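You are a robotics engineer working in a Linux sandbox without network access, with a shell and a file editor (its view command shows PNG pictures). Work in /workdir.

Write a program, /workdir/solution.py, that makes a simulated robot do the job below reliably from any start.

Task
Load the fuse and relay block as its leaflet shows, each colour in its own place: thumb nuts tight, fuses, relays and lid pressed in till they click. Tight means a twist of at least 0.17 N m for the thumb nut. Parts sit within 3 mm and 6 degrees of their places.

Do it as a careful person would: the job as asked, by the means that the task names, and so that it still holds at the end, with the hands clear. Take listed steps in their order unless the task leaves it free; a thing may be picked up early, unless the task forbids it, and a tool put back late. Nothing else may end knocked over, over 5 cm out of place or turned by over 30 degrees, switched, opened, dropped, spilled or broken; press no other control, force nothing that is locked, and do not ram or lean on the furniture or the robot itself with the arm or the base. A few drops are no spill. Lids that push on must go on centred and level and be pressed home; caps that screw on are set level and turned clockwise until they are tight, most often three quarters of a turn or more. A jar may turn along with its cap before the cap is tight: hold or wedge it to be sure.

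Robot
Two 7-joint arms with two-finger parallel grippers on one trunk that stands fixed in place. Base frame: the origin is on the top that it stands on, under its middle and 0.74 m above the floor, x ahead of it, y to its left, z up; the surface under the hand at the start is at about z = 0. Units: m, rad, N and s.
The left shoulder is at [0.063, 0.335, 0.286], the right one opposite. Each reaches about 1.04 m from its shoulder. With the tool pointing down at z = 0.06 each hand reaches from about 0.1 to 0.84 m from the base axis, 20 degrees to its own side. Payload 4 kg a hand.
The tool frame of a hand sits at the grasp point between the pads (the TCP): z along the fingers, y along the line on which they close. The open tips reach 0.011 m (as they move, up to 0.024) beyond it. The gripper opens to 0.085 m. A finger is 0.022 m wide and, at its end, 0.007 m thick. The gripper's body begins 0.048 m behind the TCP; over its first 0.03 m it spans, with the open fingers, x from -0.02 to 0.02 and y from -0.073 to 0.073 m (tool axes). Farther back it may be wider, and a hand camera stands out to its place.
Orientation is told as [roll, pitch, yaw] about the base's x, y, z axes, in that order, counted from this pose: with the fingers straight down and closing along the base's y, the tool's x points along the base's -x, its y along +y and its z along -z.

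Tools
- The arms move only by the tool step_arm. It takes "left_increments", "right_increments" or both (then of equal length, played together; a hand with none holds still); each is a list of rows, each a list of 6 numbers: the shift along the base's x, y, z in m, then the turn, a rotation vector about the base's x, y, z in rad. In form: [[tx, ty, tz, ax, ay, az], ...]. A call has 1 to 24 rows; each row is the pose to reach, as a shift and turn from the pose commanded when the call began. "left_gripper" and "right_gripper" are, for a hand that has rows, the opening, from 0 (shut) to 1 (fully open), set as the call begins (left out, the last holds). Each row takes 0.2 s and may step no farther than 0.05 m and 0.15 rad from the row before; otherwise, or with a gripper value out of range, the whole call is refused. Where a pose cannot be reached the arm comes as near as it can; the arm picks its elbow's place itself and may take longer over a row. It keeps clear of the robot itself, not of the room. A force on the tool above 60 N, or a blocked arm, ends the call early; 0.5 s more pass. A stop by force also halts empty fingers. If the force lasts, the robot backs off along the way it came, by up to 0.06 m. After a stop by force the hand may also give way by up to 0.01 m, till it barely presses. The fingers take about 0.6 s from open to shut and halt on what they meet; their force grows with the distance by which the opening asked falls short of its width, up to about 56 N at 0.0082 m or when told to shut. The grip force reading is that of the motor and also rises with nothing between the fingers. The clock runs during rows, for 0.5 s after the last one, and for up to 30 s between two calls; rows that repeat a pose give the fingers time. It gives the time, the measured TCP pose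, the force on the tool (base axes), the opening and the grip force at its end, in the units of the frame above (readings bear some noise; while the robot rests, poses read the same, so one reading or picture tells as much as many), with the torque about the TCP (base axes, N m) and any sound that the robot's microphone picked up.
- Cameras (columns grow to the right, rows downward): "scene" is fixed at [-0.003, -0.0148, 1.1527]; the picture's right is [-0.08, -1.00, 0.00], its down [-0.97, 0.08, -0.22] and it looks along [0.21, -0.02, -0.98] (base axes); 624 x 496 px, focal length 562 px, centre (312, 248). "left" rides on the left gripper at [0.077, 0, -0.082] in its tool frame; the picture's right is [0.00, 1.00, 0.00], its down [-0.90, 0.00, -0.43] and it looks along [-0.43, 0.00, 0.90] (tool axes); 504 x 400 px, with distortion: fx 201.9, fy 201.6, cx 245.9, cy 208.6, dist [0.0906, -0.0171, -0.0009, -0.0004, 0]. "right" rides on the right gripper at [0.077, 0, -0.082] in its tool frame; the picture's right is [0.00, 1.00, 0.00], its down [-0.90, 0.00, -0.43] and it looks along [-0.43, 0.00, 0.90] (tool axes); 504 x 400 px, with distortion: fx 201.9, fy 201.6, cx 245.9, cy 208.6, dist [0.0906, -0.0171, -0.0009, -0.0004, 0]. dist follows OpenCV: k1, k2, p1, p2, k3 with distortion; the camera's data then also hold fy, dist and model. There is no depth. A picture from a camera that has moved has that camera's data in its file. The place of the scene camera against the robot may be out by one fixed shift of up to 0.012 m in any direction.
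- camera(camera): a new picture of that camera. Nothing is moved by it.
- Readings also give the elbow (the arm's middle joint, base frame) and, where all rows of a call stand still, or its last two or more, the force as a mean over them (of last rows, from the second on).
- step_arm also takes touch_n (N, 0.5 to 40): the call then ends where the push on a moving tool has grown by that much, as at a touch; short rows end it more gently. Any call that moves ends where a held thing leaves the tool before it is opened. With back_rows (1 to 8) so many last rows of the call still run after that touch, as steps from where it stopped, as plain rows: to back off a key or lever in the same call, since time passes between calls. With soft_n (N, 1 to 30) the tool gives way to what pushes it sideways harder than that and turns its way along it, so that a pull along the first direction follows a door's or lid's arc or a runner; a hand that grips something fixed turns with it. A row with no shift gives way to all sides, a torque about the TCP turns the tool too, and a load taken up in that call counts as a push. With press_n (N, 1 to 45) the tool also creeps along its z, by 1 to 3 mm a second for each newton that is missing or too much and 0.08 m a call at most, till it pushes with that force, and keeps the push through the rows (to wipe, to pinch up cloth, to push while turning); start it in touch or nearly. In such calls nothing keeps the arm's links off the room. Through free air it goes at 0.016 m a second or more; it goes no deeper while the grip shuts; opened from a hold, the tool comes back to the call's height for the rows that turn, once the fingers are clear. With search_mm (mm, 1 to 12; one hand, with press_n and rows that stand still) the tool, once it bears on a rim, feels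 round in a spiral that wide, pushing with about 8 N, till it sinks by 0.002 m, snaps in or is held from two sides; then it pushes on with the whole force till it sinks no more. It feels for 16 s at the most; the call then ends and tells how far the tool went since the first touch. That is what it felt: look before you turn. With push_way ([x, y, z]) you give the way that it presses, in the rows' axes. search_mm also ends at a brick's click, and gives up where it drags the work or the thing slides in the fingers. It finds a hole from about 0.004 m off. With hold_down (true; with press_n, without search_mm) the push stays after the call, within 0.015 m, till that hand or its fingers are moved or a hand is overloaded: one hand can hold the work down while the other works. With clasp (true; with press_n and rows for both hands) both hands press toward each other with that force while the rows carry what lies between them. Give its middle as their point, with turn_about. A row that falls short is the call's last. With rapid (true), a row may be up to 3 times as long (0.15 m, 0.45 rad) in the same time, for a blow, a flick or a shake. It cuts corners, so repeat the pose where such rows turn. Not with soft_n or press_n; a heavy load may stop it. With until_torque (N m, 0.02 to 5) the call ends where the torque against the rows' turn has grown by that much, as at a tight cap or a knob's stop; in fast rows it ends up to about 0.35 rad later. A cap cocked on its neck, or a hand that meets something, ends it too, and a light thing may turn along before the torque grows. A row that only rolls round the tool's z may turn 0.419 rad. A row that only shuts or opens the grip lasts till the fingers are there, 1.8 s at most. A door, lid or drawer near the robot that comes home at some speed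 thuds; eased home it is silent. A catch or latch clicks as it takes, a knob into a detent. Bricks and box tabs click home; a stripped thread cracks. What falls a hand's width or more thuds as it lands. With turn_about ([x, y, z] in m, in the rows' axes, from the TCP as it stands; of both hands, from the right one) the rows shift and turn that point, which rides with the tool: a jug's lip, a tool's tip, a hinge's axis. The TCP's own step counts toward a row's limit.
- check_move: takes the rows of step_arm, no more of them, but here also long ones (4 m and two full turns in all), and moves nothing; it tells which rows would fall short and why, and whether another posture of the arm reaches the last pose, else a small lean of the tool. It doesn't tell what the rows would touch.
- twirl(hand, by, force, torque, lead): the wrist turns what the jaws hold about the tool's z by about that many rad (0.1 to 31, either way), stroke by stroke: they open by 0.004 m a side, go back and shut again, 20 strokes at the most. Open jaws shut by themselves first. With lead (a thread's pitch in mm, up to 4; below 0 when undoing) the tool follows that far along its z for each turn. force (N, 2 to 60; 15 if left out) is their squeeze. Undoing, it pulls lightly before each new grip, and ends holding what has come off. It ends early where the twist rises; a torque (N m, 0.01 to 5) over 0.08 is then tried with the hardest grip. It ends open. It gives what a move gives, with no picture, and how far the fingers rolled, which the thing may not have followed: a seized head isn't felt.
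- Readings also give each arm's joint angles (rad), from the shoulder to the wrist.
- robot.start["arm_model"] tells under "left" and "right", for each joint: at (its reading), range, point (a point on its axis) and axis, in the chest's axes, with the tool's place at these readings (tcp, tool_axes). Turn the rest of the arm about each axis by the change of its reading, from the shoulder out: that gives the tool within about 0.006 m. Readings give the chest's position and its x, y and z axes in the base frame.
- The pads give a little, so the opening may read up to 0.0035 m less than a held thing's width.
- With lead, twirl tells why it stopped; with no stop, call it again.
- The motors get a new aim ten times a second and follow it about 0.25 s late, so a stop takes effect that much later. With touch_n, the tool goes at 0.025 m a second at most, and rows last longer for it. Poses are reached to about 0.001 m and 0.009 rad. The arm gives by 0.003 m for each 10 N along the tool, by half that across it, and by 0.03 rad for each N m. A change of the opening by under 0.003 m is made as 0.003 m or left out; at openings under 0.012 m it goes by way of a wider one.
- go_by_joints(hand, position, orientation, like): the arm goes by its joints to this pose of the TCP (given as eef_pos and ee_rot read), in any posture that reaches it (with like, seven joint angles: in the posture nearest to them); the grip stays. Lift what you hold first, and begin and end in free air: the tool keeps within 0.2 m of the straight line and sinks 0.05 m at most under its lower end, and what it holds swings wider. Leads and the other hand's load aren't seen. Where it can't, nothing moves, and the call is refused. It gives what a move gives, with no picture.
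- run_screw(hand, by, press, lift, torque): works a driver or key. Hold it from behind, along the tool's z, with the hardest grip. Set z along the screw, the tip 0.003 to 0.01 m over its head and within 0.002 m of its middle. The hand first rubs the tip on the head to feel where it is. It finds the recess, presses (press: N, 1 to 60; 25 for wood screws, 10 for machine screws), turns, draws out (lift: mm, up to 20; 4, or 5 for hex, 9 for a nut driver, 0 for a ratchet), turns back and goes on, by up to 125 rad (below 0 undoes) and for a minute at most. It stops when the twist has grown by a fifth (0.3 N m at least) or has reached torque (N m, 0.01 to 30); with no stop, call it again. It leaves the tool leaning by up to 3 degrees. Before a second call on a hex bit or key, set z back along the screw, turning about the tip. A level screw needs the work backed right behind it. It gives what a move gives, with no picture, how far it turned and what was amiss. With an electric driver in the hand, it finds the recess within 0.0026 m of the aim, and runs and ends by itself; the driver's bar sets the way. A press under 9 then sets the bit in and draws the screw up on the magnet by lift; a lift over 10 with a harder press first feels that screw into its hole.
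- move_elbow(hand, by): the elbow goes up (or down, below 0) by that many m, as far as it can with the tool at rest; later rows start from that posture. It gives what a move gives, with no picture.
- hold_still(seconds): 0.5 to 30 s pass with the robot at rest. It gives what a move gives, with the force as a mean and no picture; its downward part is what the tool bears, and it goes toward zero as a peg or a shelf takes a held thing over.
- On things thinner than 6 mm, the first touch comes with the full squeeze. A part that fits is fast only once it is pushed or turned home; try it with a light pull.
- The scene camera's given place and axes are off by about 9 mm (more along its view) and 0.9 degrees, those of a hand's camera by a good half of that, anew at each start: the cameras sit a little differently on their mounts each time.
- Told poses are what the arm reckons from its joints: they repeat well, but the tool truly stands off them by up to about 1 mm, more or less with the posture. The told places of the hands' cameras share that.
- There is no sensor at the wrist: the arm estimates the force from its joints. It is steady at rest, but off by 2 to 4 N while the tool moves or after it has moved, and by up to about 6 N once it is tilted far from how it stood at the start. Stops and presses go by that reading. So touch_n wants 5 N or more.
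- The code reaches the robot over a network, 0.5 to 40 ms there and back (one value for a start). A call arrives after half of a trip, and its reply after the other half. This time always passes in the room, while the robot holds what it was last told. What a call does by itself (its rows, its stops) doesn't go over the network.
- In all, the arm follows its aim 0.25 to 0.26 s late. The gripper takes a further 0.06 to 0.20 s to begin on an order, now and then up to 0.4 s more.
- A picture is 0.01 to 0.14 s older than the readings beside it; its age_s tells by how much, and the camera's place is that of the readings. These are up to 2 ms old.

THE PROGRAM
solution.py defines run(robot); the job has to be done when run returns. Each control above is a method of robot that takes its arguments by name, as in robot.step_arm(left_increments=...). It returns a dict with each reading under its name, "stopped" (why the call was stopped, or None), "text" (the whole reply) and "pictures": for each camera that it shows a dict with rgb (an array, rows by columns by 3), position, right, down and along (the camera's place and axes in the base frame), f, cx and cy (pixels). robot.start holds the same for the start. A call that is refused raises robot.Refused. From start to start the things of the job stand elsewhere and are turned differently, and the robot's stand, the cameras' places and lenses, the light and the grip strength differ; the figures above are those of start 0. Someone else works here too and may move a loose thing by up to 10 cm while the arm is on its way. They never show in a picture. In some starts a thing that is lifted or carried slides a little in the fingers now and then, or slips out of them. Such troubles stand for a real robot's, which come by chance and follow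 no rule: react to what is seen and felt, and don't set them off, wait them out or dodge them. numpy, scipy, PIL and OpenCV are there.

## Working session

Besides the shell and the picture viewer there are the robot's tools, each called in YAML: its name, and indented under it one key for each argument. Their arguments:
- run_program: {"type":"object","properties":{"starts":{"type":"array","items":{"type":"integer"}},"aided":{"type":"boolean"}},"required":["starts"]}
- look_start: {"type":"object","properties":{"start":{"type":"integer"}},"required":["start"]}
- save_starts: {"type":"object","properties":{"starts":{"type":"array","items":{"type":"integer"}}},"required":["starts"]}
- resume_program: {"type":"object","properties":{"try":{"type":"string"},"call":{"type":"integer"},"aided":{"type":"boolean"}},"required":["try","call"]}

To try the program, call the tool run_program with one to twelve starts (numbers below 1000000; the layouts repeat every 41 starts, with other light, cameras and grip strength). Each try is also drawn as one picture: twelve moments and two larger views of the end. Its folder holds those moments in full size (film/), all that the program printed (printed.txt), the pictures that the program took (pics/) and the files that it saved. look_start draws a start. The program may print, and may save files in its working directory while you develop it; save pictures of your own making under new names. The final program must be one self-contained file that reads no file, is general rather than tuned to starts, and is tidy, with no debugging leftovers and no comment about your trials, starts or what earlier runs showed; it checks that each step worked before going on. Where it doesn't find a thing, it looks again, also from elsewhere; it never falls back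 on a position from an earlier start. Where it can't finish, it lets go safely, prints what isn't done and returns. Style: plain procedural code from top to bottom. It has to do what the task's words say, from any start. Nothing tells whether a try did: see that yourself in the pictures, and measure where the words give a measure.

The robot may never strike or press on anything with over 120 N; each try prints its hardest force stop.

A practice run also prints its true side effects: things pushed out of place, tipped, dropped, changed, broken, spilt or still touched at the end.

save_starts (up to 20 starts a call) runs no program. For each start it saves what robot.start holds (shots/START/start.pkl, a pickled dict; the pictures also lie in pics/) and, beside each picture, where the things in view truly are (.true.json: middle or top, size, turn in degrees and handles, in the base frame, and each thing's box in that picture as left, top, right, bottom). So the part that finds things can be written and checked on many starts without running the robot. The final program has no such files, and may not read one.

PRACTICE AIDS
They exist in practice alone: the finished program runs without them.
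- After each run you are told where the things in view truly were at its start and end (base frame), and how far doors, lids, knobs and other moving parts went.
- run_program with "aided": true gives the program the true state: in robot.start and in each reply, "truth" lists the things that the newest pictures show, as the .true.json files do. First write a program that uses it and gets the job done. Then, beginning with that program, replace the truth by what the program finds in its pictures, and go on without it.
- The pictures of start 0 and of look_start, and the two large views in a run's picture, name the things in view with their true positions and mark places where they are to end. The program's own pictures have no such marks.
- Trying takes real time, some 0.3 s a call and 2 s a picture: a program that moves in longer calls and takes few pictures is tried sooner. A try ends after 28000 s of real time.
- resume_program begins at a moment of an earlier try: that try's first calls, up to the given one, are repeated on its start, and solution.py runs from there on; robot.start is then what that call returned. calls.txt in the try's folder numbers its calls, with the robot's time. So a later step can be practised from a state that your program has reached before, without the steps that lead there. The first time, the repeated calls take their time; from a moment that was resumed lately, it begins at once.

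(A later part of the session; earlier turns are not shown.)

```bash
cd /workdir; cat src/65_grips.py src/70_handling.py
```

```text
# ---------------------------------------------------------------- choosing grips

@functools.cache
def grips(kind):
    """Ways to hold a kind of thing, as a table of arrays: the tool's pose in the thing's frame, the width
    held, a value for how well the pads bear, and a number shared by grips of the same orientation."""
    groups = []
    for frame, middle, half in GRIP_FACES[kind]:
        half = np.array(half) / 1000
        face = plane((np.zeros(3), ON_ITS_EDGE), half[0] - 0.0003, half[2] - 0.0003, 0.0008).reshape(-1, 3)
        across, depth = combinations(np.arange(-8, 9) * 0.002, np.arange(-6, 16) * 0.001)
        for angle, flip in itertools.product(np.radians(np.arange(0, 360, 15)), (0, np.pi)):
            rotation = turn(angle * Y) @ TOOL_DOWN @ about_z(flip)
            x, _, z = (face @ rotation).T
            area = ((np.abs(x - across[:, None]) < 0.011) & (z < depth[:, None])).mean(1) * 4 * half[0] * half[2]
            tcp = np.stack([across, 0 * across, depth - tip_reach(2 * half[1])], 1)
            position, rotation = tcp @ (frame @ rotation).T + np.array(middle) / 1000, frame @ rotation
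            tips = position[:, 2] + tip_reach(2 * half[1]) * rotation[2, 2] - 0.011 * abs(rotation[2, 0])
            groups.append(among({
                "position": position, "rotation": np.repeat([rotation], len(area), 0),
                "width": np.full(len(area), 2 * half[1]), "sort": np.full(len(area), len(groups)),
                "endwise": np.full(len(area), frame is ON_ITS_EDGE and kind in PLUGS),
                "value": 3 * np.sqrt(ramp(area, 3e-5, 2e-4)) - 40 * np.abs(across) - 2 * (frame is ON_ITS_EDGE),
            }, (area > 4e-5) & ((tips > GRIP_DEPTH["lid"] - 0.0005) | (kind != "lid"))))
    return {name: np.concatenate([group[name] for group in groups]) for name in groups[0]}


def among(table, index):
    return {name: values[index] for name, values in table.items()}


def valued(table, change):
    """The grips with their values changed, without those that have become impossible."""
    return among(dict(table, value=table["value"] + change), np.isfinite(table["value"] + change))


def best_of_each_sort(table, count):
    order = np.argsort(-table["value"])
    order = order[np.sort(np.unique(table["sort"][order], return_index=True)[1])]
    return [among(table, k) for k in order[:count]]


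def tools_for(pose, grip):
    return chain(pose, (grip["position"], grip["rotation"]))


def off_the_top(pose, table):
    """The grips that come from above and keep the fingertips off the top, with the thing at this pose."""
    position, rotation = tools_for(pose, table)
    x, y, z = rotation[:, 2].T
    tips = position[:, 2] + tip_reach(table["width"]) * z - 0.011 * np.abs(x) - (table["width"] / 2 + 0.012) * np.abs(y)
    palm = position[:, 2] - 0.094 * z - np.maximum(0.046 * x, -0.09 * x) - 0.017
    usable = (tips > 0.0012) & (palm > 0) & (z < -0.2) & (np.abs(y) < np.where(table["endwise"], 0.12, 0.55))
    return among(table, usable)


def room(tools, widths, boxes):
    """How much room the hand has at each pose, opened so wide, and on its way down to it."""
    least = np.zeros(len(tools[0]))
    for width in np.unique(widths):
        each, balls = np.flatnonzero(np.broadcast_to(widths, least.shape) == width), hand_balls(width)
        for some in np.array_split(each, len(each) // 400 + 1) if len(each) else []:
            poses = pick_out(tools, some)
            least[some] = np.minimum(clearance(None, poses, balls, boxes, -0.006),
                                     clearance(None, shifted(poses, HOVER * Z), balls[balls[:, 3] > 0.02], boxes))
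    return least


def tightness(least):
    return np.where(least > 0.0008, 2.5 * ramp(least, 0.006, 0.0008), np.inf)


def fitting_grips(part, pose, seat):
    """Per hand, the grips that can take a thing from the top at this pose and set it into the block."""
    kind = part["kind"]
    table = off_the_top(pose, grips(kind))
    lean = np.arccos(np.clip(-table["rotation"][:, 2, 2], -1, 1))
    if kind in PLUGS:
        table = valued(table, np.where(lean < 0.8, -ramp(lean, 0.55, 0.8), -np.inf))
    else:
        tips = table["position"] + tip_reach(table["width"])[:, None] * table["rotation"][:, :, 2]
        table = among(table, (lean < 0.01) & (length(tips - GRIP_DEPTH[kind] * Z) < 0.0005))
    table = among(table, np.tile(np.arange(len(table["value"])), 2))
    table["turn"] = np.repeat([0, np.pi], len(table["value"]) // 2)
    table["sort"] = 2 * table["sort"] + (table["turn"] > 0)
    tools = tools_for(chain(seat, (np.zeros(3), about_z(table["turn"]))), table)
    cost = 0.3 * tightness(room(tools, table["width"] + 0.007, obstacles(part)))
    return {hand: valued(table, -cost - strain(hand, tools)) for hand in HANDS} if len(cost) else {}


def with_gaps(part, pose, table, gaps):
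    """The grips that fit between the thing's neighbours, each with the best gap for the open fingers."""
    tools, boxes = tools_for(pose, table), obstacles(part)
    costs = np.full((len(gaps), len(table["value"])), np.inf)
    for k, gap in enumerate(gaps):
        left = costs.min(0) > 250 * (0.008 - gap)
        costs[k, left] = tightness(room(pick_out(tools, left), table["width"][left] + 2 * gap, boxes)) + 250 * (0.008 - gap)
    return valued(dict(table, gap=np.array(gaps)[costs.argmin(0)]), -costs.min(0))


def within_reach(hand, pose, table):
    return valued(table, -strain(hand, tools_for(pose, table))) if len(table["value"]) else table


def direct_plans(part, seat):
    """Plans that take a thing from where it lies straight into the block, the best first."""
    plans = []
    for hand, table in fitting_grips(part, part["pose"], seat).items():
        table = with_gaps(part, part["pose"], within_reach(hand, part["pose"], table), (0.008, 0.005))
        plans += [dict(grip, hand=hand) for grip in best_of_each_sort(table, 4)]
    return sorted(plans, key=lambda plan: -plan["value"])


def set_down_turns(part):
    """The turns with which a thing may be set down, in groups, the best first. In the first group it comes
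    to lie in its usual way; each later group is a halfway stop toward the one before."""
    kind, rotation = part["kind"], part["pose"][1]
    up = rotation[2]
    if kind in PLUGS:
        return [[ON_ITS_FACE, ON_ITS_FACE @ about_z(np.pi)][::1 if up[0] > 0 else -1], [rotation]]
    axes = [np.cross(unit(up * [1, 1, 0]), Z)] if kind == "thumb nut" and abs(up[2]) < 0.9 else [Y, -Y]
    tipped = [turn(angle * axis) for angle in np.radians(RIGHTS_ITSELF.get(kind, [])) for axis in axes if np.cos(angle) > up[2]]
    on_edge = [[turn(np.pi / 2 * axes[0])]] if kind == "thumb nut" and up[2] < -0.5 else []
    return [[UPRIGHT] + tipped] + on_edge + [[rotation]]


def turning_grips(kind, pose, side):
    """The grips that can take a thing at this pose and set it down so turned."""
    laid = resting(kind, 0, 0, side)
    table = off_the_top(pose, off_the_top(laid, grips(kind)))
    return valued(table, -0.75 * (2 + tools_for(pose, table)[1][:, 2, 2] + tools_for(laid, table)[1][:, 2, 2]))


def bare_spots(part):
    """Places on the top with room for this thing, however it is turned."""
    size = spread_for(part["kind"])[0]
    points = plane(shifted(block["left"], 0.05 * X + 0.005 * Z), 0.28, 0.52, 0.04).reshape(-1, 3)
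    space = np.min([box_distance(points, a_box) for a_box in obstacles(part) + sight_blockers(part)], 0)
    return points[(space > min(size + 0.018, 0.15)) & on_top(points, min(size + 0.05, 0.13))]


def free_spots(part, side, tables):
    """Places and yaws at which a thing lying on this side could be taken with either hand's grips, with their values."""
    boxes, points = obstacles(part), bare_spots(part)
    spot, yaws = combinations(np.arange(len(points)), np.arange(12) * np.pi / 6)
    poses = resting(part["kind"], points[spot, 0], points[spot, 1], about_z(yaws) @ side)
    values = np.full(len(spot), -np.inf)
    for hand, table in tables.items():
        for grip in best_of_each_sort(table, 2):
            tools = tools_for(poses, grip)
            value = grip["value"] - 2 * strain(hand, tools)
            left = value > np.maximum(values, value.max() - 3)
            value[left] -= 2 * tightness(room(pick_out(tools, left), grip["width"] + 0.024, boxes))
            values[left] = np.maximum(values[left], value[left])
    return points[spot], yaws, values


def laying_plans(part, side, points, yaws, values):
    """Plans that set a thing down, so turned, at one of these places and yaws."""
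    kind, pose, plans = part["kind"], part["pose"], []
    poses = resting(kind, points[:, 0], points[:, 1], about_z(yaws) @ side)
    table = with_gaps(part, pose, turning_grips(kind, pose, side), (0.008, 0.005, 0.003))
    for hand in HANDS:
        for grip in best_of_each_sort(within_reach(hand, pose, table), 4):
            tools = tools_for(poses, grip)
            total = grip["value"] + values - strain(hand, tools)
            best = np.argsort(-total)[:40]
            total = total[best] - tightness(room(pick_out(tools, best), grip["width"] + 0.012, obstacles(part)))
            if grip["value"] > POOR_GRIP and np.isfinite(total.max()):
                plans.append(dict(grip, hand=hand, value=total.max(), spot=pick_out(poses, best[total.argmax()])))
    return plans


def staging_plan(part, seat):
    """The best plan to lay a thing out on the bare top, ready to go into the block or else to be turned further."""
    kind, onward = part["kind"], None
    for sides in set_down_turns(part):
        lying = resting(kind, 0, 0, sides[0] if onward else SIDES[kind][0])
        if onward:
            tables = dict.fromkeys(HANDS, max((turning_grips(kind, lying, side) for side in onward),
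                                              key=lambda table: table["value"].max(initial=-np.inf)))
        else:
            tables = fitting_grips(part, lying, seat)
        points, yaws, values = free_spots(part, lying[1], tables)
        values = values - length(points - part["pose"][0]) - 2 * length(points - seat[0]) + RANDOM.uniform(0, 0.3, len(values))
        spots = np.argsort(-values)[:min(np.isfinite(values).sum(), 400)]
        for side in sides if len(spots) else []:
            plans = laying_plans(part, side, points[spots], yaws[spots], values[spots])
            if plans:
                return max(plans, key=lambda plan: plan["value"])
        onward = sides
    return None


def nudge_plan(part):
    """The best way to push a thing toward open space with the shut fingertips: hand, tool pose and stroke."""
    middle, outline, boxes = part["pose"][0], place(part["pose"], part_outline(part["kind"])), obstacles(part)
    heading, yaw, lean, height, far = combinations(np.radians(np.arange(0, 360, 15)), np.arange(4) * np.pi / 2, [-0.3, 0, 0.3],
                                                   support_at(middle) + np.array([0.0025, 0.012]), [0.035, 0.06, 0.1])
    way = about_z(heading) @ X
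    rotation = about_z(heading) @ turn(np.outer(lean, X)) @ about_z(yaw) @ TOOL_DOWN
    height = height + 0.011 * np.abs(lean)
    behind = np.where(outline[:, 2:] > height + 0.003, (middle - outline) @ way.T, 0).max(0)
    tips = middle * [1, 1, 0] - (behind[:, None] + 0.014) * way + np.outer(height, Z)
    tools, strokes = (tips - tip_reach(0) * rotation[:, :, 2], rotation), (far[:, None] + 0.004) * way
    path = outline + np.multiply.outer(np.linspace(0, 1, 9), far[:, None] * way)[:, :, None]
    near = [a_box for a_box in boxes + sight_blockers(part) if box_distance(middle, a_box) < 0.17]
    space = np.min([box_distance(path, a_box).min(-1) for a_box in near] + [np.ones(path.shape[:2])], 0)
    cost = np.where((behind > 0.003) & (space.min(0) > min(space[0, 0], 0) - 0.0015) & on_top(middle + strokes, 0.06),
                    3 * ramp(space[-1], 0.03, 0) + 8 * far + np.abs(lean) + 40 * height, np.inf)
    left = np.isfinite(cost)
    cost[left] += tightness(np.min([room(shifted(pick_out(tools, left), share * strokes[left]), 0.0, boxes)
                                    for share in np.linspace(0, 1, 5)], 0))
    costs = {hand: cost + np.maximum(strain(hand, tools), strain(hand, shifted(tools, strokes))) for hand in HANDS}
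    hand = min(HANDS, key=lambda name: costs[name].min())
    k = costs[hand].argmin()
    return (hand, pick_out(tools, k), strokes[k]) if np.isfinite(costs[hand][k]) else None
# ---------------------------------------------------------------- taking things and setting them down

def lose(part, near, dropped=False):
    part.update(pose=None, near=near, dropped=dropped or part["dropped"], laid_out=False)


def hard_to_read(part):
    """Whether a thing leans or lies on something, so that its pose is less sure."""
    position, rotation = part["pose"]
    if part["kind"] == "lid":
        return position[2] > PROPPED_LID_Z
    return support_at(position) >= DECK_Z or np.abs(rotation[2]).max() < 0.97


def close_ups(robot, target, count, distances=(0.19, 0.25)):
    """Pictures of a place from nearby, from ways that differ."""
    circle = np.radians(np.arange(0, 360, 30)) + RANDOM.uniform(0, 0.5)
    bearing, elevation, spin, distance = combinations(circle, np.radians([50, 65, 80]), [0, np.pi], distances)
    candidates = looking_at(target, distance, bearing, elevation, spin)
    points = plane((target, np.eye(3)), 0.04, 0.04, 0.02).reshape(-1, 3)
    poses = {hand: free_for_looking(hand, candidates) for hand in HANDS}
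    quality = {hand: np.sqrt(sight_quality(poses[hand], points) + 1e-4).mean(1) / (1 + strain(hand, poses[hand]))
               for hand in HANDS if len(poses[hand][0])}
    if not quality:
        return []
    hand, views = max(quality, key=lambda name: np.sort(quality[name])[-12:].sum()), []
    ways = unit(chain(poses[hand], (CAMERA_IN_TOOL, CAMERA_AXES))[0] - target)
    for _ in range(count + 2):
        k = int(quality[hand].argmax())
        quality[hand] *= ramp(length(ways - ways[k]), 0, 0.8)
        if len(views) < count and reach_out(robot, hand, pick_out(poses[hand], k), FULL_OPENING):
            views.append(snap(robot, hand))
    return views


def look_closer(robot, part):
    pose, _, fill = fit_thing(part, close_ups(robot, part["pose"][0], 3), part["pose"][0])
    if fill > 0.3:
        part["pose"] = pose
    elif fill < -0.1:
        lose(part, part["pose"][0])


def look_for(robot, part):
    """Looks for a thing that isn't where it was: close by, and then all over the top."""
    heights = SEARCH_HEIGHTS.get(part["kind"], (0.009, 0.02, 0.03, 0.054))
    near, unsure = part.pop("near", None), part["dropped"]
    if near is not None and part["kind"] == "lid":
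        views = close_ups(robot, near * [1, 1, 0] + 0.08 * Z, 5, (0.27, 0.32))
        propped = lid_by_handle(part, views, near)
        if propped and propped[0][2] > PROPPED_LID_Z:
            part["pose"] = propped
        else:
            search([part], views, near, (0.28, 0.28), heights)
    elif near is not None:
        near = near * [1, 1, 0] + (support_at(near) + 0.015) * Z
        search([part], close_ups(robot, near, 3), near, (0.17, 0.17), heights)
    if not part["pose"]:
        for hand in HANDS:
            park(robot, hand)
        middle, unsure = block["left"][0] + 0.025 * X, True
        search([part], survey(robot, middle, (0.36, 0.66), 0.006), middle, (0.39, 0.59), heights)
    if part["pose"] and unsure and part["kind"] != "lid":
        look_closer(robot, part)


def still_there(part, view):
    """Checks a thing's pose in a close view, and improves it. A poor view doesn't count against a
    thing that has been looked for once and found in the same place."""
    pose, fill = refit(part, view, part["pose"])
    if part["kind"] == "lid" and hard_to_read(part) and fill > 0.04:
        return True
    if part["kind"] in PLUGS:
        end_for_end, other_fill = refit(part, view, chain(pose, (PIN_LENGTH * Z, UPSIDE_DOWN)))
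        if other_fill > max(fill + 0.12, 0.45):
            part["pose"] = end_for_end
            return False
    shift, angle = gap_between(pose, part["pose"])
    doubted = part.pop("doubted", None)
    if fill > 0.04 and shift < 0.005 + spread_for(part["kind"])[0] / 20 and angle < 0.25:
        part["pose"] = pose
    elif doubted is None or length(doubted - part["pose"][0]) > 0.005:
        part["doubted"] = part["pose"][0]
        lose(part, part["pose"][0])
    return part["pose"] is not None


def rise(robot, hand, height, width=None):
    return go_straight(robot, hand, shifted(tool_pose(hand), height * Z), width, pace=0.02)


def lower(robot, hand, goal, pace=0.003):
    """Lowers the hand to the goal, or till it touches something. Gives how far it stayed above the goal."""
    go_straight(robot, hand, goal, pace=pace, touch_n=7)
    return tool_pose(hand)[0][2] - goal[0][2]


def still_held(robot, hand):
    """Checks the grip. If the thing is gone, it is marked as lost and the hand is drawn up."""
    if -0.0045 < opening(hand) - held[hand]["width"] < 0.004:
        return True
    lose(held.pop(hand)["part"], tool_pose(hand)[0], dropped=True)
    rise(robot, hand, HOVER, opening(hand) + 0.015)
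    return False


def take(robot, part, plan):
    """Goes over a thing, looks at it again, and lifts it. Tells whether it is in the hand."""
    hand, wide, goal = plan["hand"], plan["width"] + 2 * plan["gap"], tools_for(part["pose"], plan)
    if not reach_out(robot, hand, shifted(goal, HOVER * Z), wide, goal) or not still_there(part, snap(robot, hand)):
        return False
    goal = tools_for(part["pose"], plan)
    setbacks.append((hand, goal))
    if room((goal[0][None], goal[1][None]), wide, obstacles(part))[0] < -0.001:
        return False
    go_straight(robot, hand, shifted(goal, HOVER * Z))
    if lower(robot, hand, goal) > 0.003:
        rise(robot, hand, HOVER)
        lose(part, part["pose"][0])
        return False
    if now["stopped"]:
        rise(robot, hand, 0.001)
    set_fingers(robot, hand, 0)
    position, rotation = invert((plan["position"], plan["rotation"]))
    position = position + (goal[0] - tool_pose(hand)[0]) @ goal[1] * [1, 0, 1]
    held[hand] = {"part": part, "pose": (position, rotation), "width": plan["width"],
                  "lay": plan["spot"][1] if "spot" in plan else part["pose"][1]}
    part.update(dropped=hard_to_read(part), pose=None, laid_out=False)
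    if not still_held(robot, hand):
        return False
    if go_straight(robot, hand, shifted(tool_pose(hand), 0.012 * Z), pace=0.004, touch_n=25) and still_held(robot, hand):
        let_go(robot, hand, plan["gap"])
        lose(part, part["pose"][0], dropped=True)
    if hand in held:
        rise(robot, hand, HOVER - 0.012)
        if still_held(robot, hand):
            setbacks.pop()
    return hand in held


def carry(robot, hand, goal, height):
    """Takes the held thing to so high over the tool pose given. Tells whether it got there."""
    there = travel(robot, hand, shifted(goal, height * Z), None, goal)
    return still_held(robot, hand) and there


def let_go(robot, hand, gap):
    """Opens the fingers and draws them up; the thing is taken to be where the hand had it."""
    entry = held.pop(hand)
    entry["part"]["pose"] = chain(tool_pose(hand), entry["pose"])
    set_fingers(robot, hand, opening(hand) + 2 * gap)
    rise(robot, hand, HOVER)


def set_down(robot, hand, spot):
    """Lays the held thing on the top and sees how it has come to lie. Tells whether the hand is empty."""
    part, goal = held[hand]["part"], chain(spot, invert(held[hand]["pose"]))
    if not carry(robot, hand, goal, HOVER):
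        return hand not in held
    lower(robot, hand, shifted(goal, 0.0003 * Z))
    let_go(robot, hand, 0.006)
    part["dropped"] |= length(spot[1][2] * [0, 1, 1] if part["kind"] in PLUGS else spot[1][2, :2]) > 0.1
    part["pose"] = spot
    if part["dropped"]:
        lose(part, spot[0])
    else:
        still_there(part, snap(robot, hand))
    part["laid_out"] = True
    return True


def put_aside(robot, hand):
    """Lays the held thing on a free spot, turned as near to its usual way as the grip allows."""
    entry = held[hand]
    part, grip = entry["part"], dict(zip(("position", "rotation"), invert(entry["pose"])))
    points = bare_spots(part)
    spot, yaws = combinations(np.arange(len(points)), np.arange(12) * np.pi / 6)
    poses = resting(part["kind"], points[spot, 0], points[spot, 1], about_z(yaws) @ entry["lay"])
    tools = tools_for(poses, grip)
    cost = strain(hand, tools) + 3 * length(poses[0] - tool_pose(hand)[0]) + tightness(room(tools, entry["width"] + 0.012, obstacles()))
    for k in np.argsort(cost)[:40:8]:
        if hand in held:
            set_down(robot, hand, pick_out(poses, k))
    if hand in held:
        lower(robot, hand, shifted(tool_pose(hand), -tool_pose(hand)[0][2] * Z))
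        let_go(robot, hand, 0.006)
        lose(part, part["pose"][0], dropped=True)


def lay_out(robot, part, seat):
    """Moves a thing to where it can be taken for fitting. Tells whether there was a way to try."""
    plan = staging_plan(part, seat)
    if plan and take(robot, part, plan) and not set_down(robot, plan["hand"], plan["spot"]):
        put_aside(robot, plan["hand"])
    return bool(plan)


def nudge(robot, part):
    """Pushes a thing that no grip can take toward open space. Tells whether there was a way to try."""
    plan = nudge_plan(part)
    if plan:
        hand, start, stroke = plan
        if reach_out(robot, hand, shifted(start, HOVER * Z), 0.0, start):
            if lower(robot, hand, start) < 0.002:
                go_straight(robot, hand, shifted(start, stroke), pace=0.003, touch_n=9)
            way = tool_pose(hand)[0] - start[0]
            go_straight(robot, hand, shifted(tool_pose(hand), -0.003 * unit(stroke)))
            rise(robot, hand, HOVER)
            lose(part, part["pose"][0] + way, dropped=True)
            setbacks.append((hand, start))
    return bool(plan)
```

```bash
cd /workdir; cat src/80_fitting.py src/90_run.py src/x_log.py src/x_run.py src/x_res.py; cat build.sh res.sh an.sh off.py ed.py
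```

```text
# ---------------------------------------------------------------- fitting things into the block

def seat_pose(frame, place_in_block, height, flip=0.0):
    x, y, yaw = place_in_block
    return chain(frame, (np.array([x, y, height]), about_z(yaw + flip)))


def push(robot, hand, home):
    """Presses down ever harder, giving way sideways so that nothing jams, till something has
    snapped in with the tool at the height given. Tells whether it has."""
    for force in (15, 24, 32, 39, 45, None):
        if force:
            step(robot, hand, np.zeros((10, 6)), press_n=force, soft_n=2)
        else:
            step(robot, hand, np.outer(np.arange(1, 4) * -0.001, [0, 0, 1, 0, 0, 0]))
        proud = tool_pose(hand)[0][2] - home
        if now["snapped"] and abs(proud) < 0.003:
            return True
        if now["stopped"] or proud < -0.003:
            break
    return False


def ease_off(robot, hand):
    """Takes the push off the tool."""
    for _ in range(4):
        force = now[hand + "_contact_force"][2]
        if force > 5:
            step(robot, hand, [[0, 0, force / 3200, 0, 0, 0]])


def press_in(robot, hand, part, home):
    """Presses a fuse or relay that stands in its pocket home with the shut fingertips, if need be
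    with the other hand too. Tells whether it has snapped in."""
    top = home[0] + (part_outline(part["kind"])[:, 2].max() + tip_reach(0) - 0.001) * Z
    for hand in (hand, OTHER[hand], hand):
        tools = np.array([top] * 2), home[1] @ about_z(np.array([0, np.pi])) @ TOOL_DOWN
        cost = strain(hand, tools) + 0.2 * length(turn_of(tools[1] @ tool_pose(hand)[1].T))
        goal = pick_out(tools, cost.argmin())
        if np.isfinite(cost.min()) and reach_out(robot, hand, shifted(goal, 0.03 * Z), 0.0, goal):
            proud = lower(robot, hand, shifted(goal, -0.004 * Z)) - 0.004
            stands = now["stopped"] and (-0.002 if now["snapped"] else 0.002) < proud < 0.011
            done = stands and push(robot, hand, top[2])
            ease_off(robot, hand)
            rise(robot, hand, 0.03)
            if done or not stands:
                return bool(done)
    return False


def tighten(robot, hand, height):
    """Runs the held thumb nut down its stud till, after two turns or more, the twist has twice risen to the torque
    asked. Each round begins at this height, which keeps the fingertips off the main fuse. Tells whether it is tight."""
    start, wide = tool_pose(hand)[0] * [1, 1, 0] + height * Z, held[hand]["width"] + 0.012
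    rolled = stops = misses = 0
    for _ in range(12):
        rolled += note(robot.twirl(hand=hand, by=12, force=15, torque=NUT_TORQUE, lead=NUT_PITCH_MM)).get("fingers rolled", 0)
        stops = stops + 1 if rolled > 4 * np.pi and "rose to the torque" in (now["stopped"] or "") else 0
        misses = misses + 1 if opening(hand) < 0.012 else 0
        if stops == 2 or misses == 3:
            break
        if misses:
            set_fingers(robot, hand, wide)
        lower(robot, hand, (start, tool_pose(hand)[1]))
    return stops == 2


def feel_way_in(robot, hand, goal):
    """Lowers the held thing into its place, feeling round where it bears on a rim. Pins are pushed on
    into their contacts, and a nut is let centre itself on its stud. Tells whether the thing is in."""
    kind = held[hand]["part"]["kind"]

    def short():
        return tool_pose(hand)[0][2] - goal[0][2]

    def settle():
        if kind == "thumb nut":
            step(robot, hand, np.zeros((6, 6)), press_n=7, soft_n=2)
        elif kind in PLUGS and 0.0015 < short() < 0.008:
            go_straight(robot, hand, shifted(tool_pose(hand), -(short() + 0.004) * Z), pace=0.0015, touch_n=13)

    if lower(robot, hand, shifted(goal, (ENTRY[kind] + 0.006) * Z)) > 0.002:
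        return False
    lower(robot, hand, goal, 0.0015)
    settle()
    if short() > (0.0022 if kind == "thumb nut" else 0.003):
        step(robot, hand, np.zeros((2, 6)), press_n=9, search_mm=4, push_way=[0, 0, -1])
        settle()
    return short() < 0.0035


def set_in(robot, hand, place_in_block, flip):
    """Takes the held thing to its place in the block and makes it fast there. Tells whether it is."""
    part = held[hand]["part"]
    kind = part["kind"]
    home = seat_pose(block[hand], place_in_block, HOME_Z[kind], flip)
    pressed = chain(home, invert(held[hand]["pose"]))
    goal, height = shifted(pressed, (LET_GO_Z[kind] - HOME_Z[kind]) * Z), HOVER + (0.02 if kind == "lid" else 0)
    if not carry(robot, hand, goal, height):
        return False
    now["snapped"] = False
    if not feel_way_in(robot, hand, goal):
        setbacks.append((hand, goal))
        ease_off(robot, hand)
        rise(robot, hand, height)
        still_held(robot, hand)
        return False
    if not still_held(robot, hand):
        return False
    done = kind != "lid" or push(robot, hand, pressed[0][2])
    ease_off(robot, hand)
    if kind == "thumb nut":
        done = tighten(robot, hand, goal[0][2])
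    let_go(robot, hand, 0.0035)
    if kind in PLUGS:
        done = press_in(robot, hand, part, home)
    if done:
        part.update(pose=home, done=True)
    else:
        lose(part, home[0], dropped=True)
    return done


def fit_one(robot, kind, colour, place_in_block):
    """Fits a thing of this kind and colour at this place. Tells whether it is fast there."""
    seat = seat_pose(block["left"], place_in_block, LET_GO_Z[kind])
    good = grips(kind)["value"].max() - (4.2 if kind == "fuse" else 2.2)
    setbacks.clear()
    for _ in range(40):
        loose = [part for part in parts if (part["kind"], part["colour"]) == (kind, colour) and not part["done"]]
        for part in loose:
            if not part["pose"] and ("near" in part or not any(other["pose"] for other in loose)):
                look_for(robot, part)
        options = [(part, direct_plans(part, seat)) for part in loose if part["pose"]]
        if not options:
            continue
        part, plans = max(options, key=lambda option: (option[1][0]["value"] if option[1] else -9) - option[0]["tries"]
                          + 20 * (option[0]["laid_out"] or option[0]["dropped"]))
        part["tries"] += 1
        if part["tries"] == 1 and kind != "lid" and may_lean(part, part["pose"]):
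            look_closer(robot, part)
            continue
        if hard_to_read(part):
            plans = []
        if (not plans or plans[0]["value"] < good - 1.5 * part["laid_out"]) and lay_out(robot, part, seat):
            continue
        if not plans:
            if not nudge(robot, part):
                make_room(robot, part)
        elif take(robot, part, plans[0]):
            if set_in(robot, plans[0]["hand"], place_in_block, plans[0]["turn"]):
                return True
            if plans[0]["hand"] in held:
                put_aside(robot, plans[0]["hand"])
    return False


def make_room(robot, part):
    """Moves the nearest loose neighbour of a thing that can't be got at; without one, the thing is seen afresh."""
    others = [other for other in parts if other is not part and other["pose"] and not other["done"]
              and other["kind"] != "rack" and length(other["pose"][0] - part["pose"][0]) < 0.06 + spread_for(other["kind"])[0]]
    for other in sorted(others, key=lambda other: length(other["pose"][0] - part["pose"][0])):
        if lay_out(robot, other, seat_pose(block["left"], (0, 0, 0), LET_GO_Z[other["kind"]] + 0.06)):
            return
    lose(part, part["pose"][0])
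# ---------------------------------------------------------------- the job

def add_parts(sorts):
    added = [{"kind": kind, "colour": colour, "pose": None, "tries": 0, "dropped": False, "laid_out": False, "done": False}
             for kind, colour in sorts]
    parts.extend(added)
    return added


def find_and_calibrate(robot):
    """Finds the block and calibrates both hands' cameras on it. Gives the pictures taken, or None."""
    views = [view_of(name, picture) for name, picture in robot.start["pictures"].items()]
    fixtures["unseen"] = [box(flat_pose(0.75, 0, 0), (0, 0, 0), (0.25, 0.8, 0.15))]
    for hand in HANDS:
        park(robot, hand)
    guess = find_block(views + [snap(robot, "scene")])
    if guess is None:
        guess = find_block(survey(robot, 0.3 * X, (0.15, 0.4), 0.02))
    if guess is None:
        return None
    del fixtures["unseen"]
    set_block_boxes(guess)
    set_leaflet_boxes(usual_board(guess))
    fixtures["wall"] = [box(guess, (0.57, 0, 0), (0.1, 1, 1))]
    views = []
    for hand in HANDS:
        taken = calibrate(robot, hand, guess) or calibrate(robot, hand, guess)
        park(robot, hand)
        if not taken:
            return None
        views += taken
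    rotation = Rotation.from_matrix([block[hand][1] for hand in HANDS]).mean().as_matrix()
    block.update({hand: (block[hand][0], rotation) for hand in HANDS})
    set_block_boxes(block["left"])
    return views


def take_stock(robot, views):
    """Finds racks, lid, leaflet and parts. Gives the leaflet's colours, or None."""
    middle = block["left"][0] + 0.025 * X
    views = views + survey(robot, middle, (0.36, 0.66), 0.006)
    board = find_leaflet(views)
    for kind, colour, count in (("rack", "wood", 2), ("lid", "grey", 1)):
        search(add_parts([(kind, colour)] * count), views, middle, (0.39, 0.59), SEARCH_HEIGHTS[kind])
    small = ([("main fuse", "orange")] + [("thumb nut", "red")] * 2 + [("fuse", colour) for colour in FUSE_COLOURS * 2]
             + [("relay", colour) for colour in RELAY_COLOURS * 2])
    search(add_parts(small), views, middle, (0.39, 0.59))
    return read_leaflet(robot, board)


def load_block(robot):
    """Goes through the leaflet's steps, striking each off the list of what is undone."""
    views = find_and_calibrate(robot)
    colours = views and take_stock(robot, views)
    if not colours:
        print("The leaflet could not be read." if views else "The block was not found.")
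        return
    steps = ([("main fuse", "orange", (*np.mean(STUDS, 0), np.pi / 2))] + [("thumb nut", "red", (*stud, 0)) for stud in STUDS]
             + [("fuse", colour, (*pocket, np.pi / 2)) for colour, pocket in zip(colours, FUSE_POCKETS)]
             + [("relay", colour, (*pocket, 0)) for colour, pocket in zip(colours[len(FUSE_POCKETS):], RELAY_POCKETS)]
             + [("lid", "grey", (0, 0, np.pi / 2))])
    undone[:] = [f"{colour} {kind}" for kind, colour, _ in steps]
    for kind, colour, place_in_block in steps:
        if not fit_one(robot, kind, colour, place_in_block):
            return
        undone.pop(0)


def withdraw(robot):
    """Lays down whatever the hands still hold, and takes them away."""
    for hand in list(held):
        put_aside(robot, hand)
    for hand in HANDS:
        park(robot, hand)


def run(robot):
    for state in (now, shoulder, mount, white, block, fixtures, parts, setbacks, held):
        state.clear()
    undone[:] = ["the whole job"]
    note(robot.start)
    for hand in HANDS:
        points = robot.start["arm_model"][hand]["point"]
        shoulder[hand] = np.array([*points[0][:2], points[1][2]]) + robot.start["chest position"]
    for stage in (load_block, withdraw):
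        try:
            stage(robot)
        except robot.Refused as refusal:
            print("The robot refused a move:", refusal)
    print("Not done: " + ", ".join(undone) if undone else "The block is loaded and its lid is on.")
import pickle, time, traceback
LOG=[]; _out=open('trace.txt','w'); TAG=['']; SNAPS=[]; FAILS=[]
def _f(x):
    if isinstance(x,np.ndarray): return np.round(x,3).tolist()
    if isinstance(x,(float,np.floating)): return round(float(x),4)
    return x
def T(*a): print('[%.0f c%d]'%(now.get('time',0),CALLS[0]),*[_f(x) for x in a],file=_out,flush=True)
def mm(x): return (np.asarray(x)*1e3).round(1).tolist()
CALLS=[0]; LASTFILL=[0]
import copy
def state(): return copy.deepcopy(dict(mount=mount,white=white,block=block,shoulder=shoulder,fixtures=fixtures,parts=parts,held=held,now={k:v for k,v in now.items() if k not in('pictures',)}))
_snap=snap
def snap(robot,name):
    r=robot.camera(camera=name); v=view_of(name,r['pictures'][name]); v['truth']=r.get('truth'); v['tag']=TAG[0]; v['time']=now['time']; v['q']=now.get(name+'_joint angles')
    v['state']=copy.deepcopy(dict(parts=parts,held=held)); LOG.append({k:x for k,x in v.items()}); return v
def dump(**extra):
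    pickle.dump(dict(views=LOG,snaps=SNAPS,fails=FAILS,**state(),**extra),open('log.pkl','wb'))
def restore(path,call=None):
    L=pickle.load(open(path,'rb'))
    S=L if call is None else [s for c,s in L['snaps'] if c==call][-1]
    for k in ('mount','white','block','shoulder','fixtures','held'): globals()[k].clear(); globals()[k].update(S.get(k,{}))
    parts[:]=[dict(dict(done=False,laid_out=False),**p) for p in S.get('parts',[])]; CALLS[0]=call or 0
    return L
def R(h,label=''):
    t=now['text'].replace('the force on the tool changed by as much as was asked','TOUCH').split('; the commanded pose')[0]; i=[l for l in t.split('\n') if not any(l.startswith(p) for p in ('left_','right_','time','chest','left joints','right joints','stops so'))]
    T(label,'p',mm(now[h+'_eef_pos']),'F',now[h+'_contact_force'],'w',mm(now[h+'_gripper_width']),'|',' '.join(i)[:300])
def wrapfn(name,after=None,before=None):
    f=globals()[name]
    def g(*a,**k):
        b=before(*a,**k) if before else None
        r=f(*a,**k)
        if after: after(r,b,*a,**k)
        return r
    globals()[name]=g
def true_near(view,kind,p):
    c=[t for t in view.get('truth') or [] if t['name']=={'fuse':'maxi fuse','relay':'plug-in relay','lid':'fuse block lid'}.get(kind,kind)]
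    if not c: return ''
    t=min(c,key=lambda t:length(p-t['centre']))
    return 'true-bel %s tilt %s yaw %s'%(mm(t['centre']-p),t['tilt'],t['yaw'])
def pname(p): return p['colour']+' '+p['kind']
def pdesc(pose): return '%s up%s'%(mm(pose[0]),pose[1][2].round(2).tolist()) if pose else None
def arm_can_follow(robot,hand,path):
    rows = rows_for(tool_pose(hand), path)
    keep = np.unique(np.linspace(len(rows) - 1, 0, 24, endpoint=False).round().astype(int))
    try: reply = robot.check_move(**{hand + "_increments": rows[keep].tolist()})
    except robot.Refused as e: T('    refused',e); return False
    bad=any("fall short" in name for name in reply)
    if bad: T('    short',hand,path[0][-1],arm_terms(hand,pick_out(path,-1)).round(2),reply['text'][:200].replace('\n',' '))
    return not bad
wrapfn('travel',lambda r,b,robot,hand,goal,*a,**k: r or FAILS.append((state(),hand,goal,a)) or T('   !travel failed',hand,goal[0],now['stopped'],np.round(now[hand+'_joint angles'],2)))
wrapfn('unwind',lambda r,b,robot,hand: T('    unwind',hand,b,np.round(now[hand+'_joint angles'],2)),lambda robot,hand: np.round(now[hand+'_joint angles'],2))
wrapfn('step',lambda r,b,robot,hand,rows,*a,**k: (r['stopped'] or ('heard' in r['text'] and 'heard: snap' not in r['text']) or 'search_mm' in k) and R(hand,'      step'))
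def _tag(name):
    def b(*a,**k): TAG[0]=name
    return b
for _n in ('calibrate','survey','read_leaflet','close_ups','take','set_down','set_in'): wrapfn(_n,None,_tag({'calibrate':'cal','read_leaflet':'leaflet'}.get(_n,_n)))
def _fo(robot,kind,colour,pl): SNAPS.append((CALLS[0],state())); T('==',colour,kind,mm(pl[:2]))
wrapfn('fit_one',lambda r,b,*a: r or T('!! FAILED'),_fo)
wrapfn('take_stock',lambda r,b,*a: (T(r),[T('  ',pname(p),pdesc(p['pose']),p.get('fill')) for p in parts]))
wrapfn('take',lambda r,b,robot,part,plan: r or T('  !take failed'),lambda robot,part,plan: T('  take',plan['hand'],'stage' if 'spot' in plan else 'direct',pdesc(part['pose']),'v%.1f w%.0f gap%.0f tilt%.0f'%(plan['value'],plan['width']*1e3,plan['gap']*1e3,np.degrees(np.arccos(np.clip(-tools_for(part['pose'],plan)[1][2,2],-1,1))))))
wrapfn('refit',lambda r,b,part,view,guess: (guess is part['pose'] or r[1]>LASTFILL[0]+.05) and (LASTFILL.__setitem__(0,r[1]) or 1) and T('    refit',mm(r[0][0]-part['pose'][0]),'%.1fdeg fill %.2f'%(np.degrees(gap_between(r[0],part['pose'])[1]),r[1]),true_near(view,part['kind'],r[0][0])))
wrapfn('lose',lambda r,b,part,near,dropped=False: T('  !lost',pname(part),mm(near),dropped))
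wrapfn('look_for',lambda r,b,robot,part: T('  looked for',pname(part),pdesc(part['pose']),part.get('fill'),part['pose'] and true_near(LOG[-1],part['kind'],part['pose'][0])))
wrapfn('set_down',lambda r,b,robot,hand,spot: T('    set down',r,mm(spot[0]),b['pose'] and mm(b['pose'][0]-spot[0])),lambda robot,hand,spot: held[hand]['part'])
wrapfn('look_closer',lambda r,b,robot,part: T('  closer',pdesc(part['pose']),true_near(LOG[-1],part['kind'],part['pose'][0])))
wrapfn('put_aside',None,lambda *a: T('  !put aside'))
wrapfn('make_room',None,lambda *a: T('  !make room'))
def _bs(robot,hand,goal):
    w=chain(tool_pose(hand),held[hand]['pose'])
    T('    held: seen',[0,0,0],'0mrad',true_near(dict(truth=now.get('truth')),held[hand]['part']['kind'],w[0]))
wrapfn('feel_way_in',None,_bs)
wrapfn('feel_way_in',lambda r,b,robot,hand,goal: T('    in' if r else '  !not in',mm(tool_pose(hand)[0]-goal[0])))
wrapfn('tighten',lambda r,b,robot,hand,*a: (R(hand,'    tight True' if r else '  !not tight')))
wrapfn('push',lambda r,b,robot,hand,home: T('    push' if r else '  !push failed','from',mm(b[0][2]-home),'to',mm(tool_pose(hand)[0][2]-home),'F',now[hand+'_contact_force'],'drift',mm(tool_pose(hand)[0]-b[0])[:2],round(float(gap_between(b,tool_pose(hand))[1]),3)),lambda robot,hand,home: tool_pose(hand))
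wrapfn('nudge_plan',lambda r,b,part: T('  !nudge',pname(part),pdesc(part['pose']),r and (r[0],mm(r[1][0]),r[1][1][:,2].round(2).tolist(),mm(r[2]))))
class Counted:
    def __init__(s,r): s.r=r; s.start=r.start; s.Refused=r.Refused
    def __getattr__(s,n):
        f=getattr(s.r,n)
        def g(**k):
            CALLS[0]+=1; r=f(**k)
            if n=='twirl': T('      twirl',r.get('fingers rolled'),mm(r[k['hand']+'_eef_pos']),r['stopped'],r[k['hand']+'_wrist_torque'])
            return r
        return g
_run=run
def run(robot):
    t=time.process_time()
    try: _run(Counted(robot))
    except Exception: T(traceback.format_exc()); print('CRASH')
    T('cpu',time.process_time()-t); dump()
def run(robot):
    t=time.process_time(); L=restore('/workdir/runs/023_start9/log.pkl',260); note(robot.start); robot=Counted(robot)
    colours='green blue red yellow red green yellow blue black purple purple teal teal black'.split()
    steps = ([("main fuse", "orange", (*np.mean(STUDS, 0), np.pi / 2))] + [("thumb nut", "red", (*stud, 0)) for stud in STUDS]
             + [("fuse", colour, (*pocket, np.pi / 2)) for colour, pocket in zip(colours, FUSE_POCKETS)]
             + [("relay", colour, (*pocket, 0)) for colour, pocket in zip(colours[len(FUSE_POCKETS):], RELAY_POCKETS)]
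             + [("lid", "grey", (0, 0, np.pi / 2))])
    k=sum(p['done'] for p in parts)
    try:
        for s in steps[k:k+1]:
            if not fit_one(robot,*s): break
        withdraw(robot)
    except Exception: T(traceback.format_exc()); print('CRASH')
    T('cpu',time.process_time()-t); dump()
#!/bin/bash
cd /workdir; { for f in src/[0-8]*.py; do cat $f; echo; echo; done; cat ${@:-src/90_run.py}; } > solution.py; python3 -m py_compile solution.py
#!/bin/bash
# res.sh RUNDIR CALL NSTEPS : debug build that resumes at a logged fit_one and does NSTEPS steps
cat > src/x_res.py <<F
def run(robot):
    t=time.process_time(); L=restore('/workdir/$1/log.pkl',$2); note(robot.start); robot=Counted(robot)
    colours='green blue red yellow red green yellow blue black purple purple teal teal black'.split()
    steps = ([("main fuse", "orange", (*np.mean(STUDS, 0), np.pi / 2))] + [("thumb nut", "red", (*stud, 0)) for stud in STUDS]
             + [("fuse", colour, (*pocket, np.pi / 2)) for colour, pocket in zip(colours, FUSE_POCKETS)]
             + [("relay", colour, (*pocket, 0)) for colour, pocket in zip(colours[len(FUSE_POCKETS):], RELAY_POCKETS)]
             + [("lid", "grey", (0, 0, np.pi / 2))])
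    k=sum(p['done'] for p in parts)
    try:
        for s in steps[k:k+$3]:
            if not fit_one(robot,*s): break
        withdraw(robot)
    except Exception: T(traceback.format_exc()); print('CRASH')
    T('cpu',time.process_time()-t); dump()
F
./build.sh src/90_run.py src/x_log.py src/x_res.py
#!/bin/bash
# anomalies with the step they belong to
for d in "$@"; do echo "#### $d"; awk '/==/{h=$0; next} /!|unwind|refused|Trace|Error|short|limit|left the tool|thud|crack|looked|closer/{ if(h!=""){print h; h=""}; print }' $d/trace.txt | cut -c1-${W:-190} | head -${N:-40}; done
import glob,pickle,sys,os,time,numpy as np,cv2
np.set_printoptions(precision=2,suppress=True,linewidth=170)
for f in sorted(glob.glob('/workdir/src/[0-8]*.py')): exec(compile(open(f).read(),f,'exec'),globals())
def load(run):
    d=sorted(glob.glob(f'/workdir/runs/{run}*'))[0] if not os.path.isdir(run) else run
    L=pickle.load(open(d+'/log.pkl','rb'))
    for k in ('mount','white','block','shoulder','fixtures','now'): globals()[k].clear(); globals()[k].update(L[k])
    return L
def show(ims,out='/workdir/v/a.png',cols=4,scale=1.,labels=None,rot=False):
    o=[]
    for k,im in enumerate(ims):
        im=np.ascontiguousarray((im[::-1,::-1] if rot else im)[...,::-1]) if im.ndim==3 else cv2.cvtColor(np.clip(im,0,255).astype(np.uint8),cv2.COLOR_GRAY2BGR)
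        if scale!=1: im=cv2.resize(im,None,fx=scale,fy=scale,interpolation=cv2.INTER_CUBIC if scale>1 else cv2.INTER_AREA)
        cv2.putText(im,str(labels[k] if labels else k),(3,12),0,0.42,(0,255,255),1); o.append(im)
    h=max(i.shape[0] for i in o);w=max(i.shape[1] for i in o); cols=min(cols,len(o))
    M=np.zeros(((len(o)+cols-1)//cols*h,cols*w,3),np.uint8)
    for k,i in enumerate(o): M[k//cols*h:k//cols*h+i.shape[0],k%cols*w:k%cols*w+i.shape[1]]=i
    cv2.imwrite(out,M)
def truth_of(L):
    o={}
    for v in L['views']:
        for t in v.get('truth') or []: o[(t['name'],tuple(t['centre']))]=t
    return list(o.values())
NM={'fuse':'maxi fuse','relay':'plug-in relay','lid':'fuse block lid'}
def zoom(view,p,r=.045,n=150,things=(),img=None):
    px=project(view,np.array([p]))[0]; k=r/length(eye(view)[0]-p)*202*1.1; s=n/2/k
    M=np.array([[s,0,n/2-px[0]*s],[0,s,n/2-px[1]*s]])
    im=cv2.warpAffine(view['rgb'] if img is None else img,M,(n,n),flags=cv2.INTER_CUBIC); o=im.copy()
    for kind,pose in things:
        for pts,edges,_ in meshes(kind):
            q=np.clip((project(view,place(pose,pts))-px)*s+n/2,-1e4,1e4)
            for a,b in edges: cv2.line(o,tuple((q[a]*16).astype(int)),tuple((q[b]*16).astype(int)),(255,255,255),1,cv2.LINE_AA,4)
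    return cv2.addWeighted(im,.55,o,.45,0)
def sub(f,a,b):
    f='/workdir/src/'+[n for n in __import__('os').listdir('/workdir/src') if n.startswith(f)][0]
    s=open(f).read(); assert s.count(a)==1,(f,s.count(a),a); open(f,'w').write(s.replace(a,b))
def fn(f,name,new):
    """replace a whole top-level function"""
    import re
    f='/workdir/src/'+[n for n in __import__('os').listdir('/workdir/src') if n.startswith(f)][0]
    s=open(f).read(); m=re.search(r'^def '+name+r'\(.*?(?=^\n\n\S|\Z)',s,re.S|re.M); assert m,name
    open(f,'w').write(s[:m.start()]+new.strip('\n')+'\n'+s[m.end():])
```

```bash
cd /workdir; grep -l "leant" runs/*/trace.txt runs/*/calls.txt runs/*/*.txt 2>/dev/null | sort -u; ls runs/034_start74; grep -n "leant" runs/034_start74/*.txt | head; ls runs | tail -40
```

```text
runs/034_start64/trace.txt
runs/034_start74/trace.txt
calls.txt
film
film.png
log.pkl
pics
printed.txt
solution.py
trace.txt
runs/034_start74/trace.txt:153:[1329 c570]       step p [353.1, 20.4, 78.9] F [2.9, 2.2, -0.4] w 28.0 | the right tool went since the first touch: [-0.0004, -0.0009, -0.0007] the right forearm leant on something, up to 51 N hardest press of base, trunk or arm so far: 49 N stopped in row 2 (right hand): it sank and bears again, or is held from two sides
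runs/034_start74/trace.txt:154:[1330 c571]       step p [352.8, 20.6, 78.7] F [2.8, 2.1, 0.6] w 28.0 | the right forearm leant on something, up to 10 N hardest press of base, trunk or arm so far: 49 N stopped in row 5 (right hand): TOUCH
021_start28
021_start4
021_start5
021_start7
022_start4
023_start10
023_start11
023_start12
023_start13
023_start14
023_start15
023_start16
023_start18
023_start20
023_start6
023_start8
023_start9
024_start15
025_start9
026_start12
027_start12
028_start14
029_start14
030_start14
031_start14
032_start14
033_start14
034_start62
034_start63
034_start64
034_start65
034_start66
034_start67
034_start68
034_start70
034_start71
034_start72
034_start73
034_start74
035_start64
```

```bash
cd /workdir; N=60 W=330 ./an.sh runs/034_start74; cat t43.py; cat t44.py
```

```text
#### runs/034_start74
[17 c7]     unwind right [-0.06, 0.34, 1.05, 1.52, -0.29, 1.45, 0.32] [-0.82, 0.24, -0.03, 1.44, 0.01, 1.46, -0.0]
[178 c123]     unwind right [-1.43, 0.36, -0.9, 1.48, 0.29, 1.44, -0.28] [-0.84, 0.24, -0.05, 1.44, 0.01, 1.46, -0.01]
[732 c239] == blue fuse [-5.0, 73.0]
[761 c254]       step p [142.6, -172.9, 42.1] F [0.4, -0.6, -0.1] w 0.0 | stopped in row 9 (left hand): the held thing left the tool
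[907 c345] == red fuse [-51.0, 101.0]
[926 c356]   closer [307.1, -85.8, 4.5] up[1.0, 0.0, 0.0] true-bel [0.9, -1.2, 2.5] tilt 98 yaw -158.0
[926 c356]   !nudge red fuse [307.1, -85.8, 4.5] up[1.0, 0.0, 0.0] ('left', [330.5, -92.9, 28.9], [0.0, 0.3, -0.96], [-39.0, 0.0, 0.0])
[949 c364]   !lost red fuse [267.3, -85.5, 4.3] True
[981 c384]   closer [273.0, -89.7, 4.5] up[1.0, 0.0, 0.0] true-bel [-0.0, -0.3, 0.5] tilt 90 yaw 20.0
[981 c384]   looked for red fuse [273.0, -89.7, 4.5] up[1.0, 0.0, 0.0] None true-bel [-0.0, -0.3, 0.5] tilt 90 yaw 20.0
[1291 c553] == black relay [49.0, -39.7]
[1330 c571]   !not in [-1.1, -0.5, 3.6]
[1331 c572]   !put aside
exec(open('off.py').read())
L=load('034_start71'); V=L['views']; v=[v for v in V if 1379<v['time']<1420][3]
S=[s for c,s in L['snaps'] if c==616][0]; parts[:]=S['parts']; now.update(S['now'])
p=[p for p in parts if p['kind']=='fuse' and p['colour']=='red' and not p['done']][0]; print(p['pose'],shoulder)
T=off_the_top(p['pose'],grips('fuse')); tools=tools_for(p['pose'],T); boxes=obstacles(p)
for hand in HANDS:
    s=strain(hand,tools); ok=np.isfinite(s); print(hand,ok.sum(),len(ok))
    r=room(pick_out(tools,ok),T['width'][ok]+.006,boxes); t=among(T,ok); tl=pick_out(tools,ok)
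    for k in np.unique(t['sort']):
        i=np.flatnonzero(t['sort']==k); j=i[r[i].argmax()]
        if r[j]>-.008: print('  ',k,t['width'][j],'z',tl[1][j][:,2],'x',tl[1][j][:,0],'room %.1f'%(r[j]*1e3),'val %.1f strain %.1f'%(t['value'][j],s[ok][j]))
exec(open('off.py').read())
L=load('034_start64')
for k,(S,hand,goal,a) in enumerate(L['fails']):
    if S['now']['stopped'] and '81 N' in S['now']['stopped']: break
now.update(S['now']); parts[:]=S['parts']; held.update(S['held']); held[hand]['part']=[p for p in parts if p['kind']=='fuse' and not p['pose']][0]
print(now['text']); print('after',tool_pose(hand)[0]*1e3,tool_pose(hand)[1][:,2],tool_pose(hand)[1][:,0])
print('goal',goal[0]*1e3,goal[1][:,2],goal[1][:,0])
for flip in (0,np.pi):
    home=seat_pose(block[hand],(-.005,.017,np.pi/2),.046,flip); g=chain(home,invert(held[hand]['pose']))
    print(flip,g[0]*1e3,g[1][:,2])
    if abs(g[0][1]-.0567)<.004:
        now[hand+'_eef_pos']=np.array([.3196,.0516,.1217]); now[hand+'_ee_rot']=Rotation.from_matrix(g[1]@TOOL_DOWN).as_euler('xyz')
        print(arm_terms(hand,tool_pose(hand)),arm_terms(hand,goal))
        for path,pace in routes(hand,goal,.0295):
            print(pace,len(path[0])); c=clearance(hand,path,carried_balls(hand,.0295),obstacles())
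            for i in range(0,len(c),max(len(c)//10,1)): print('  ',path[0][i]*1e3,path[1][i][:,2],round(c[i]*1e3),arm_terms(hand,pick_out(path,i)))
            break
```

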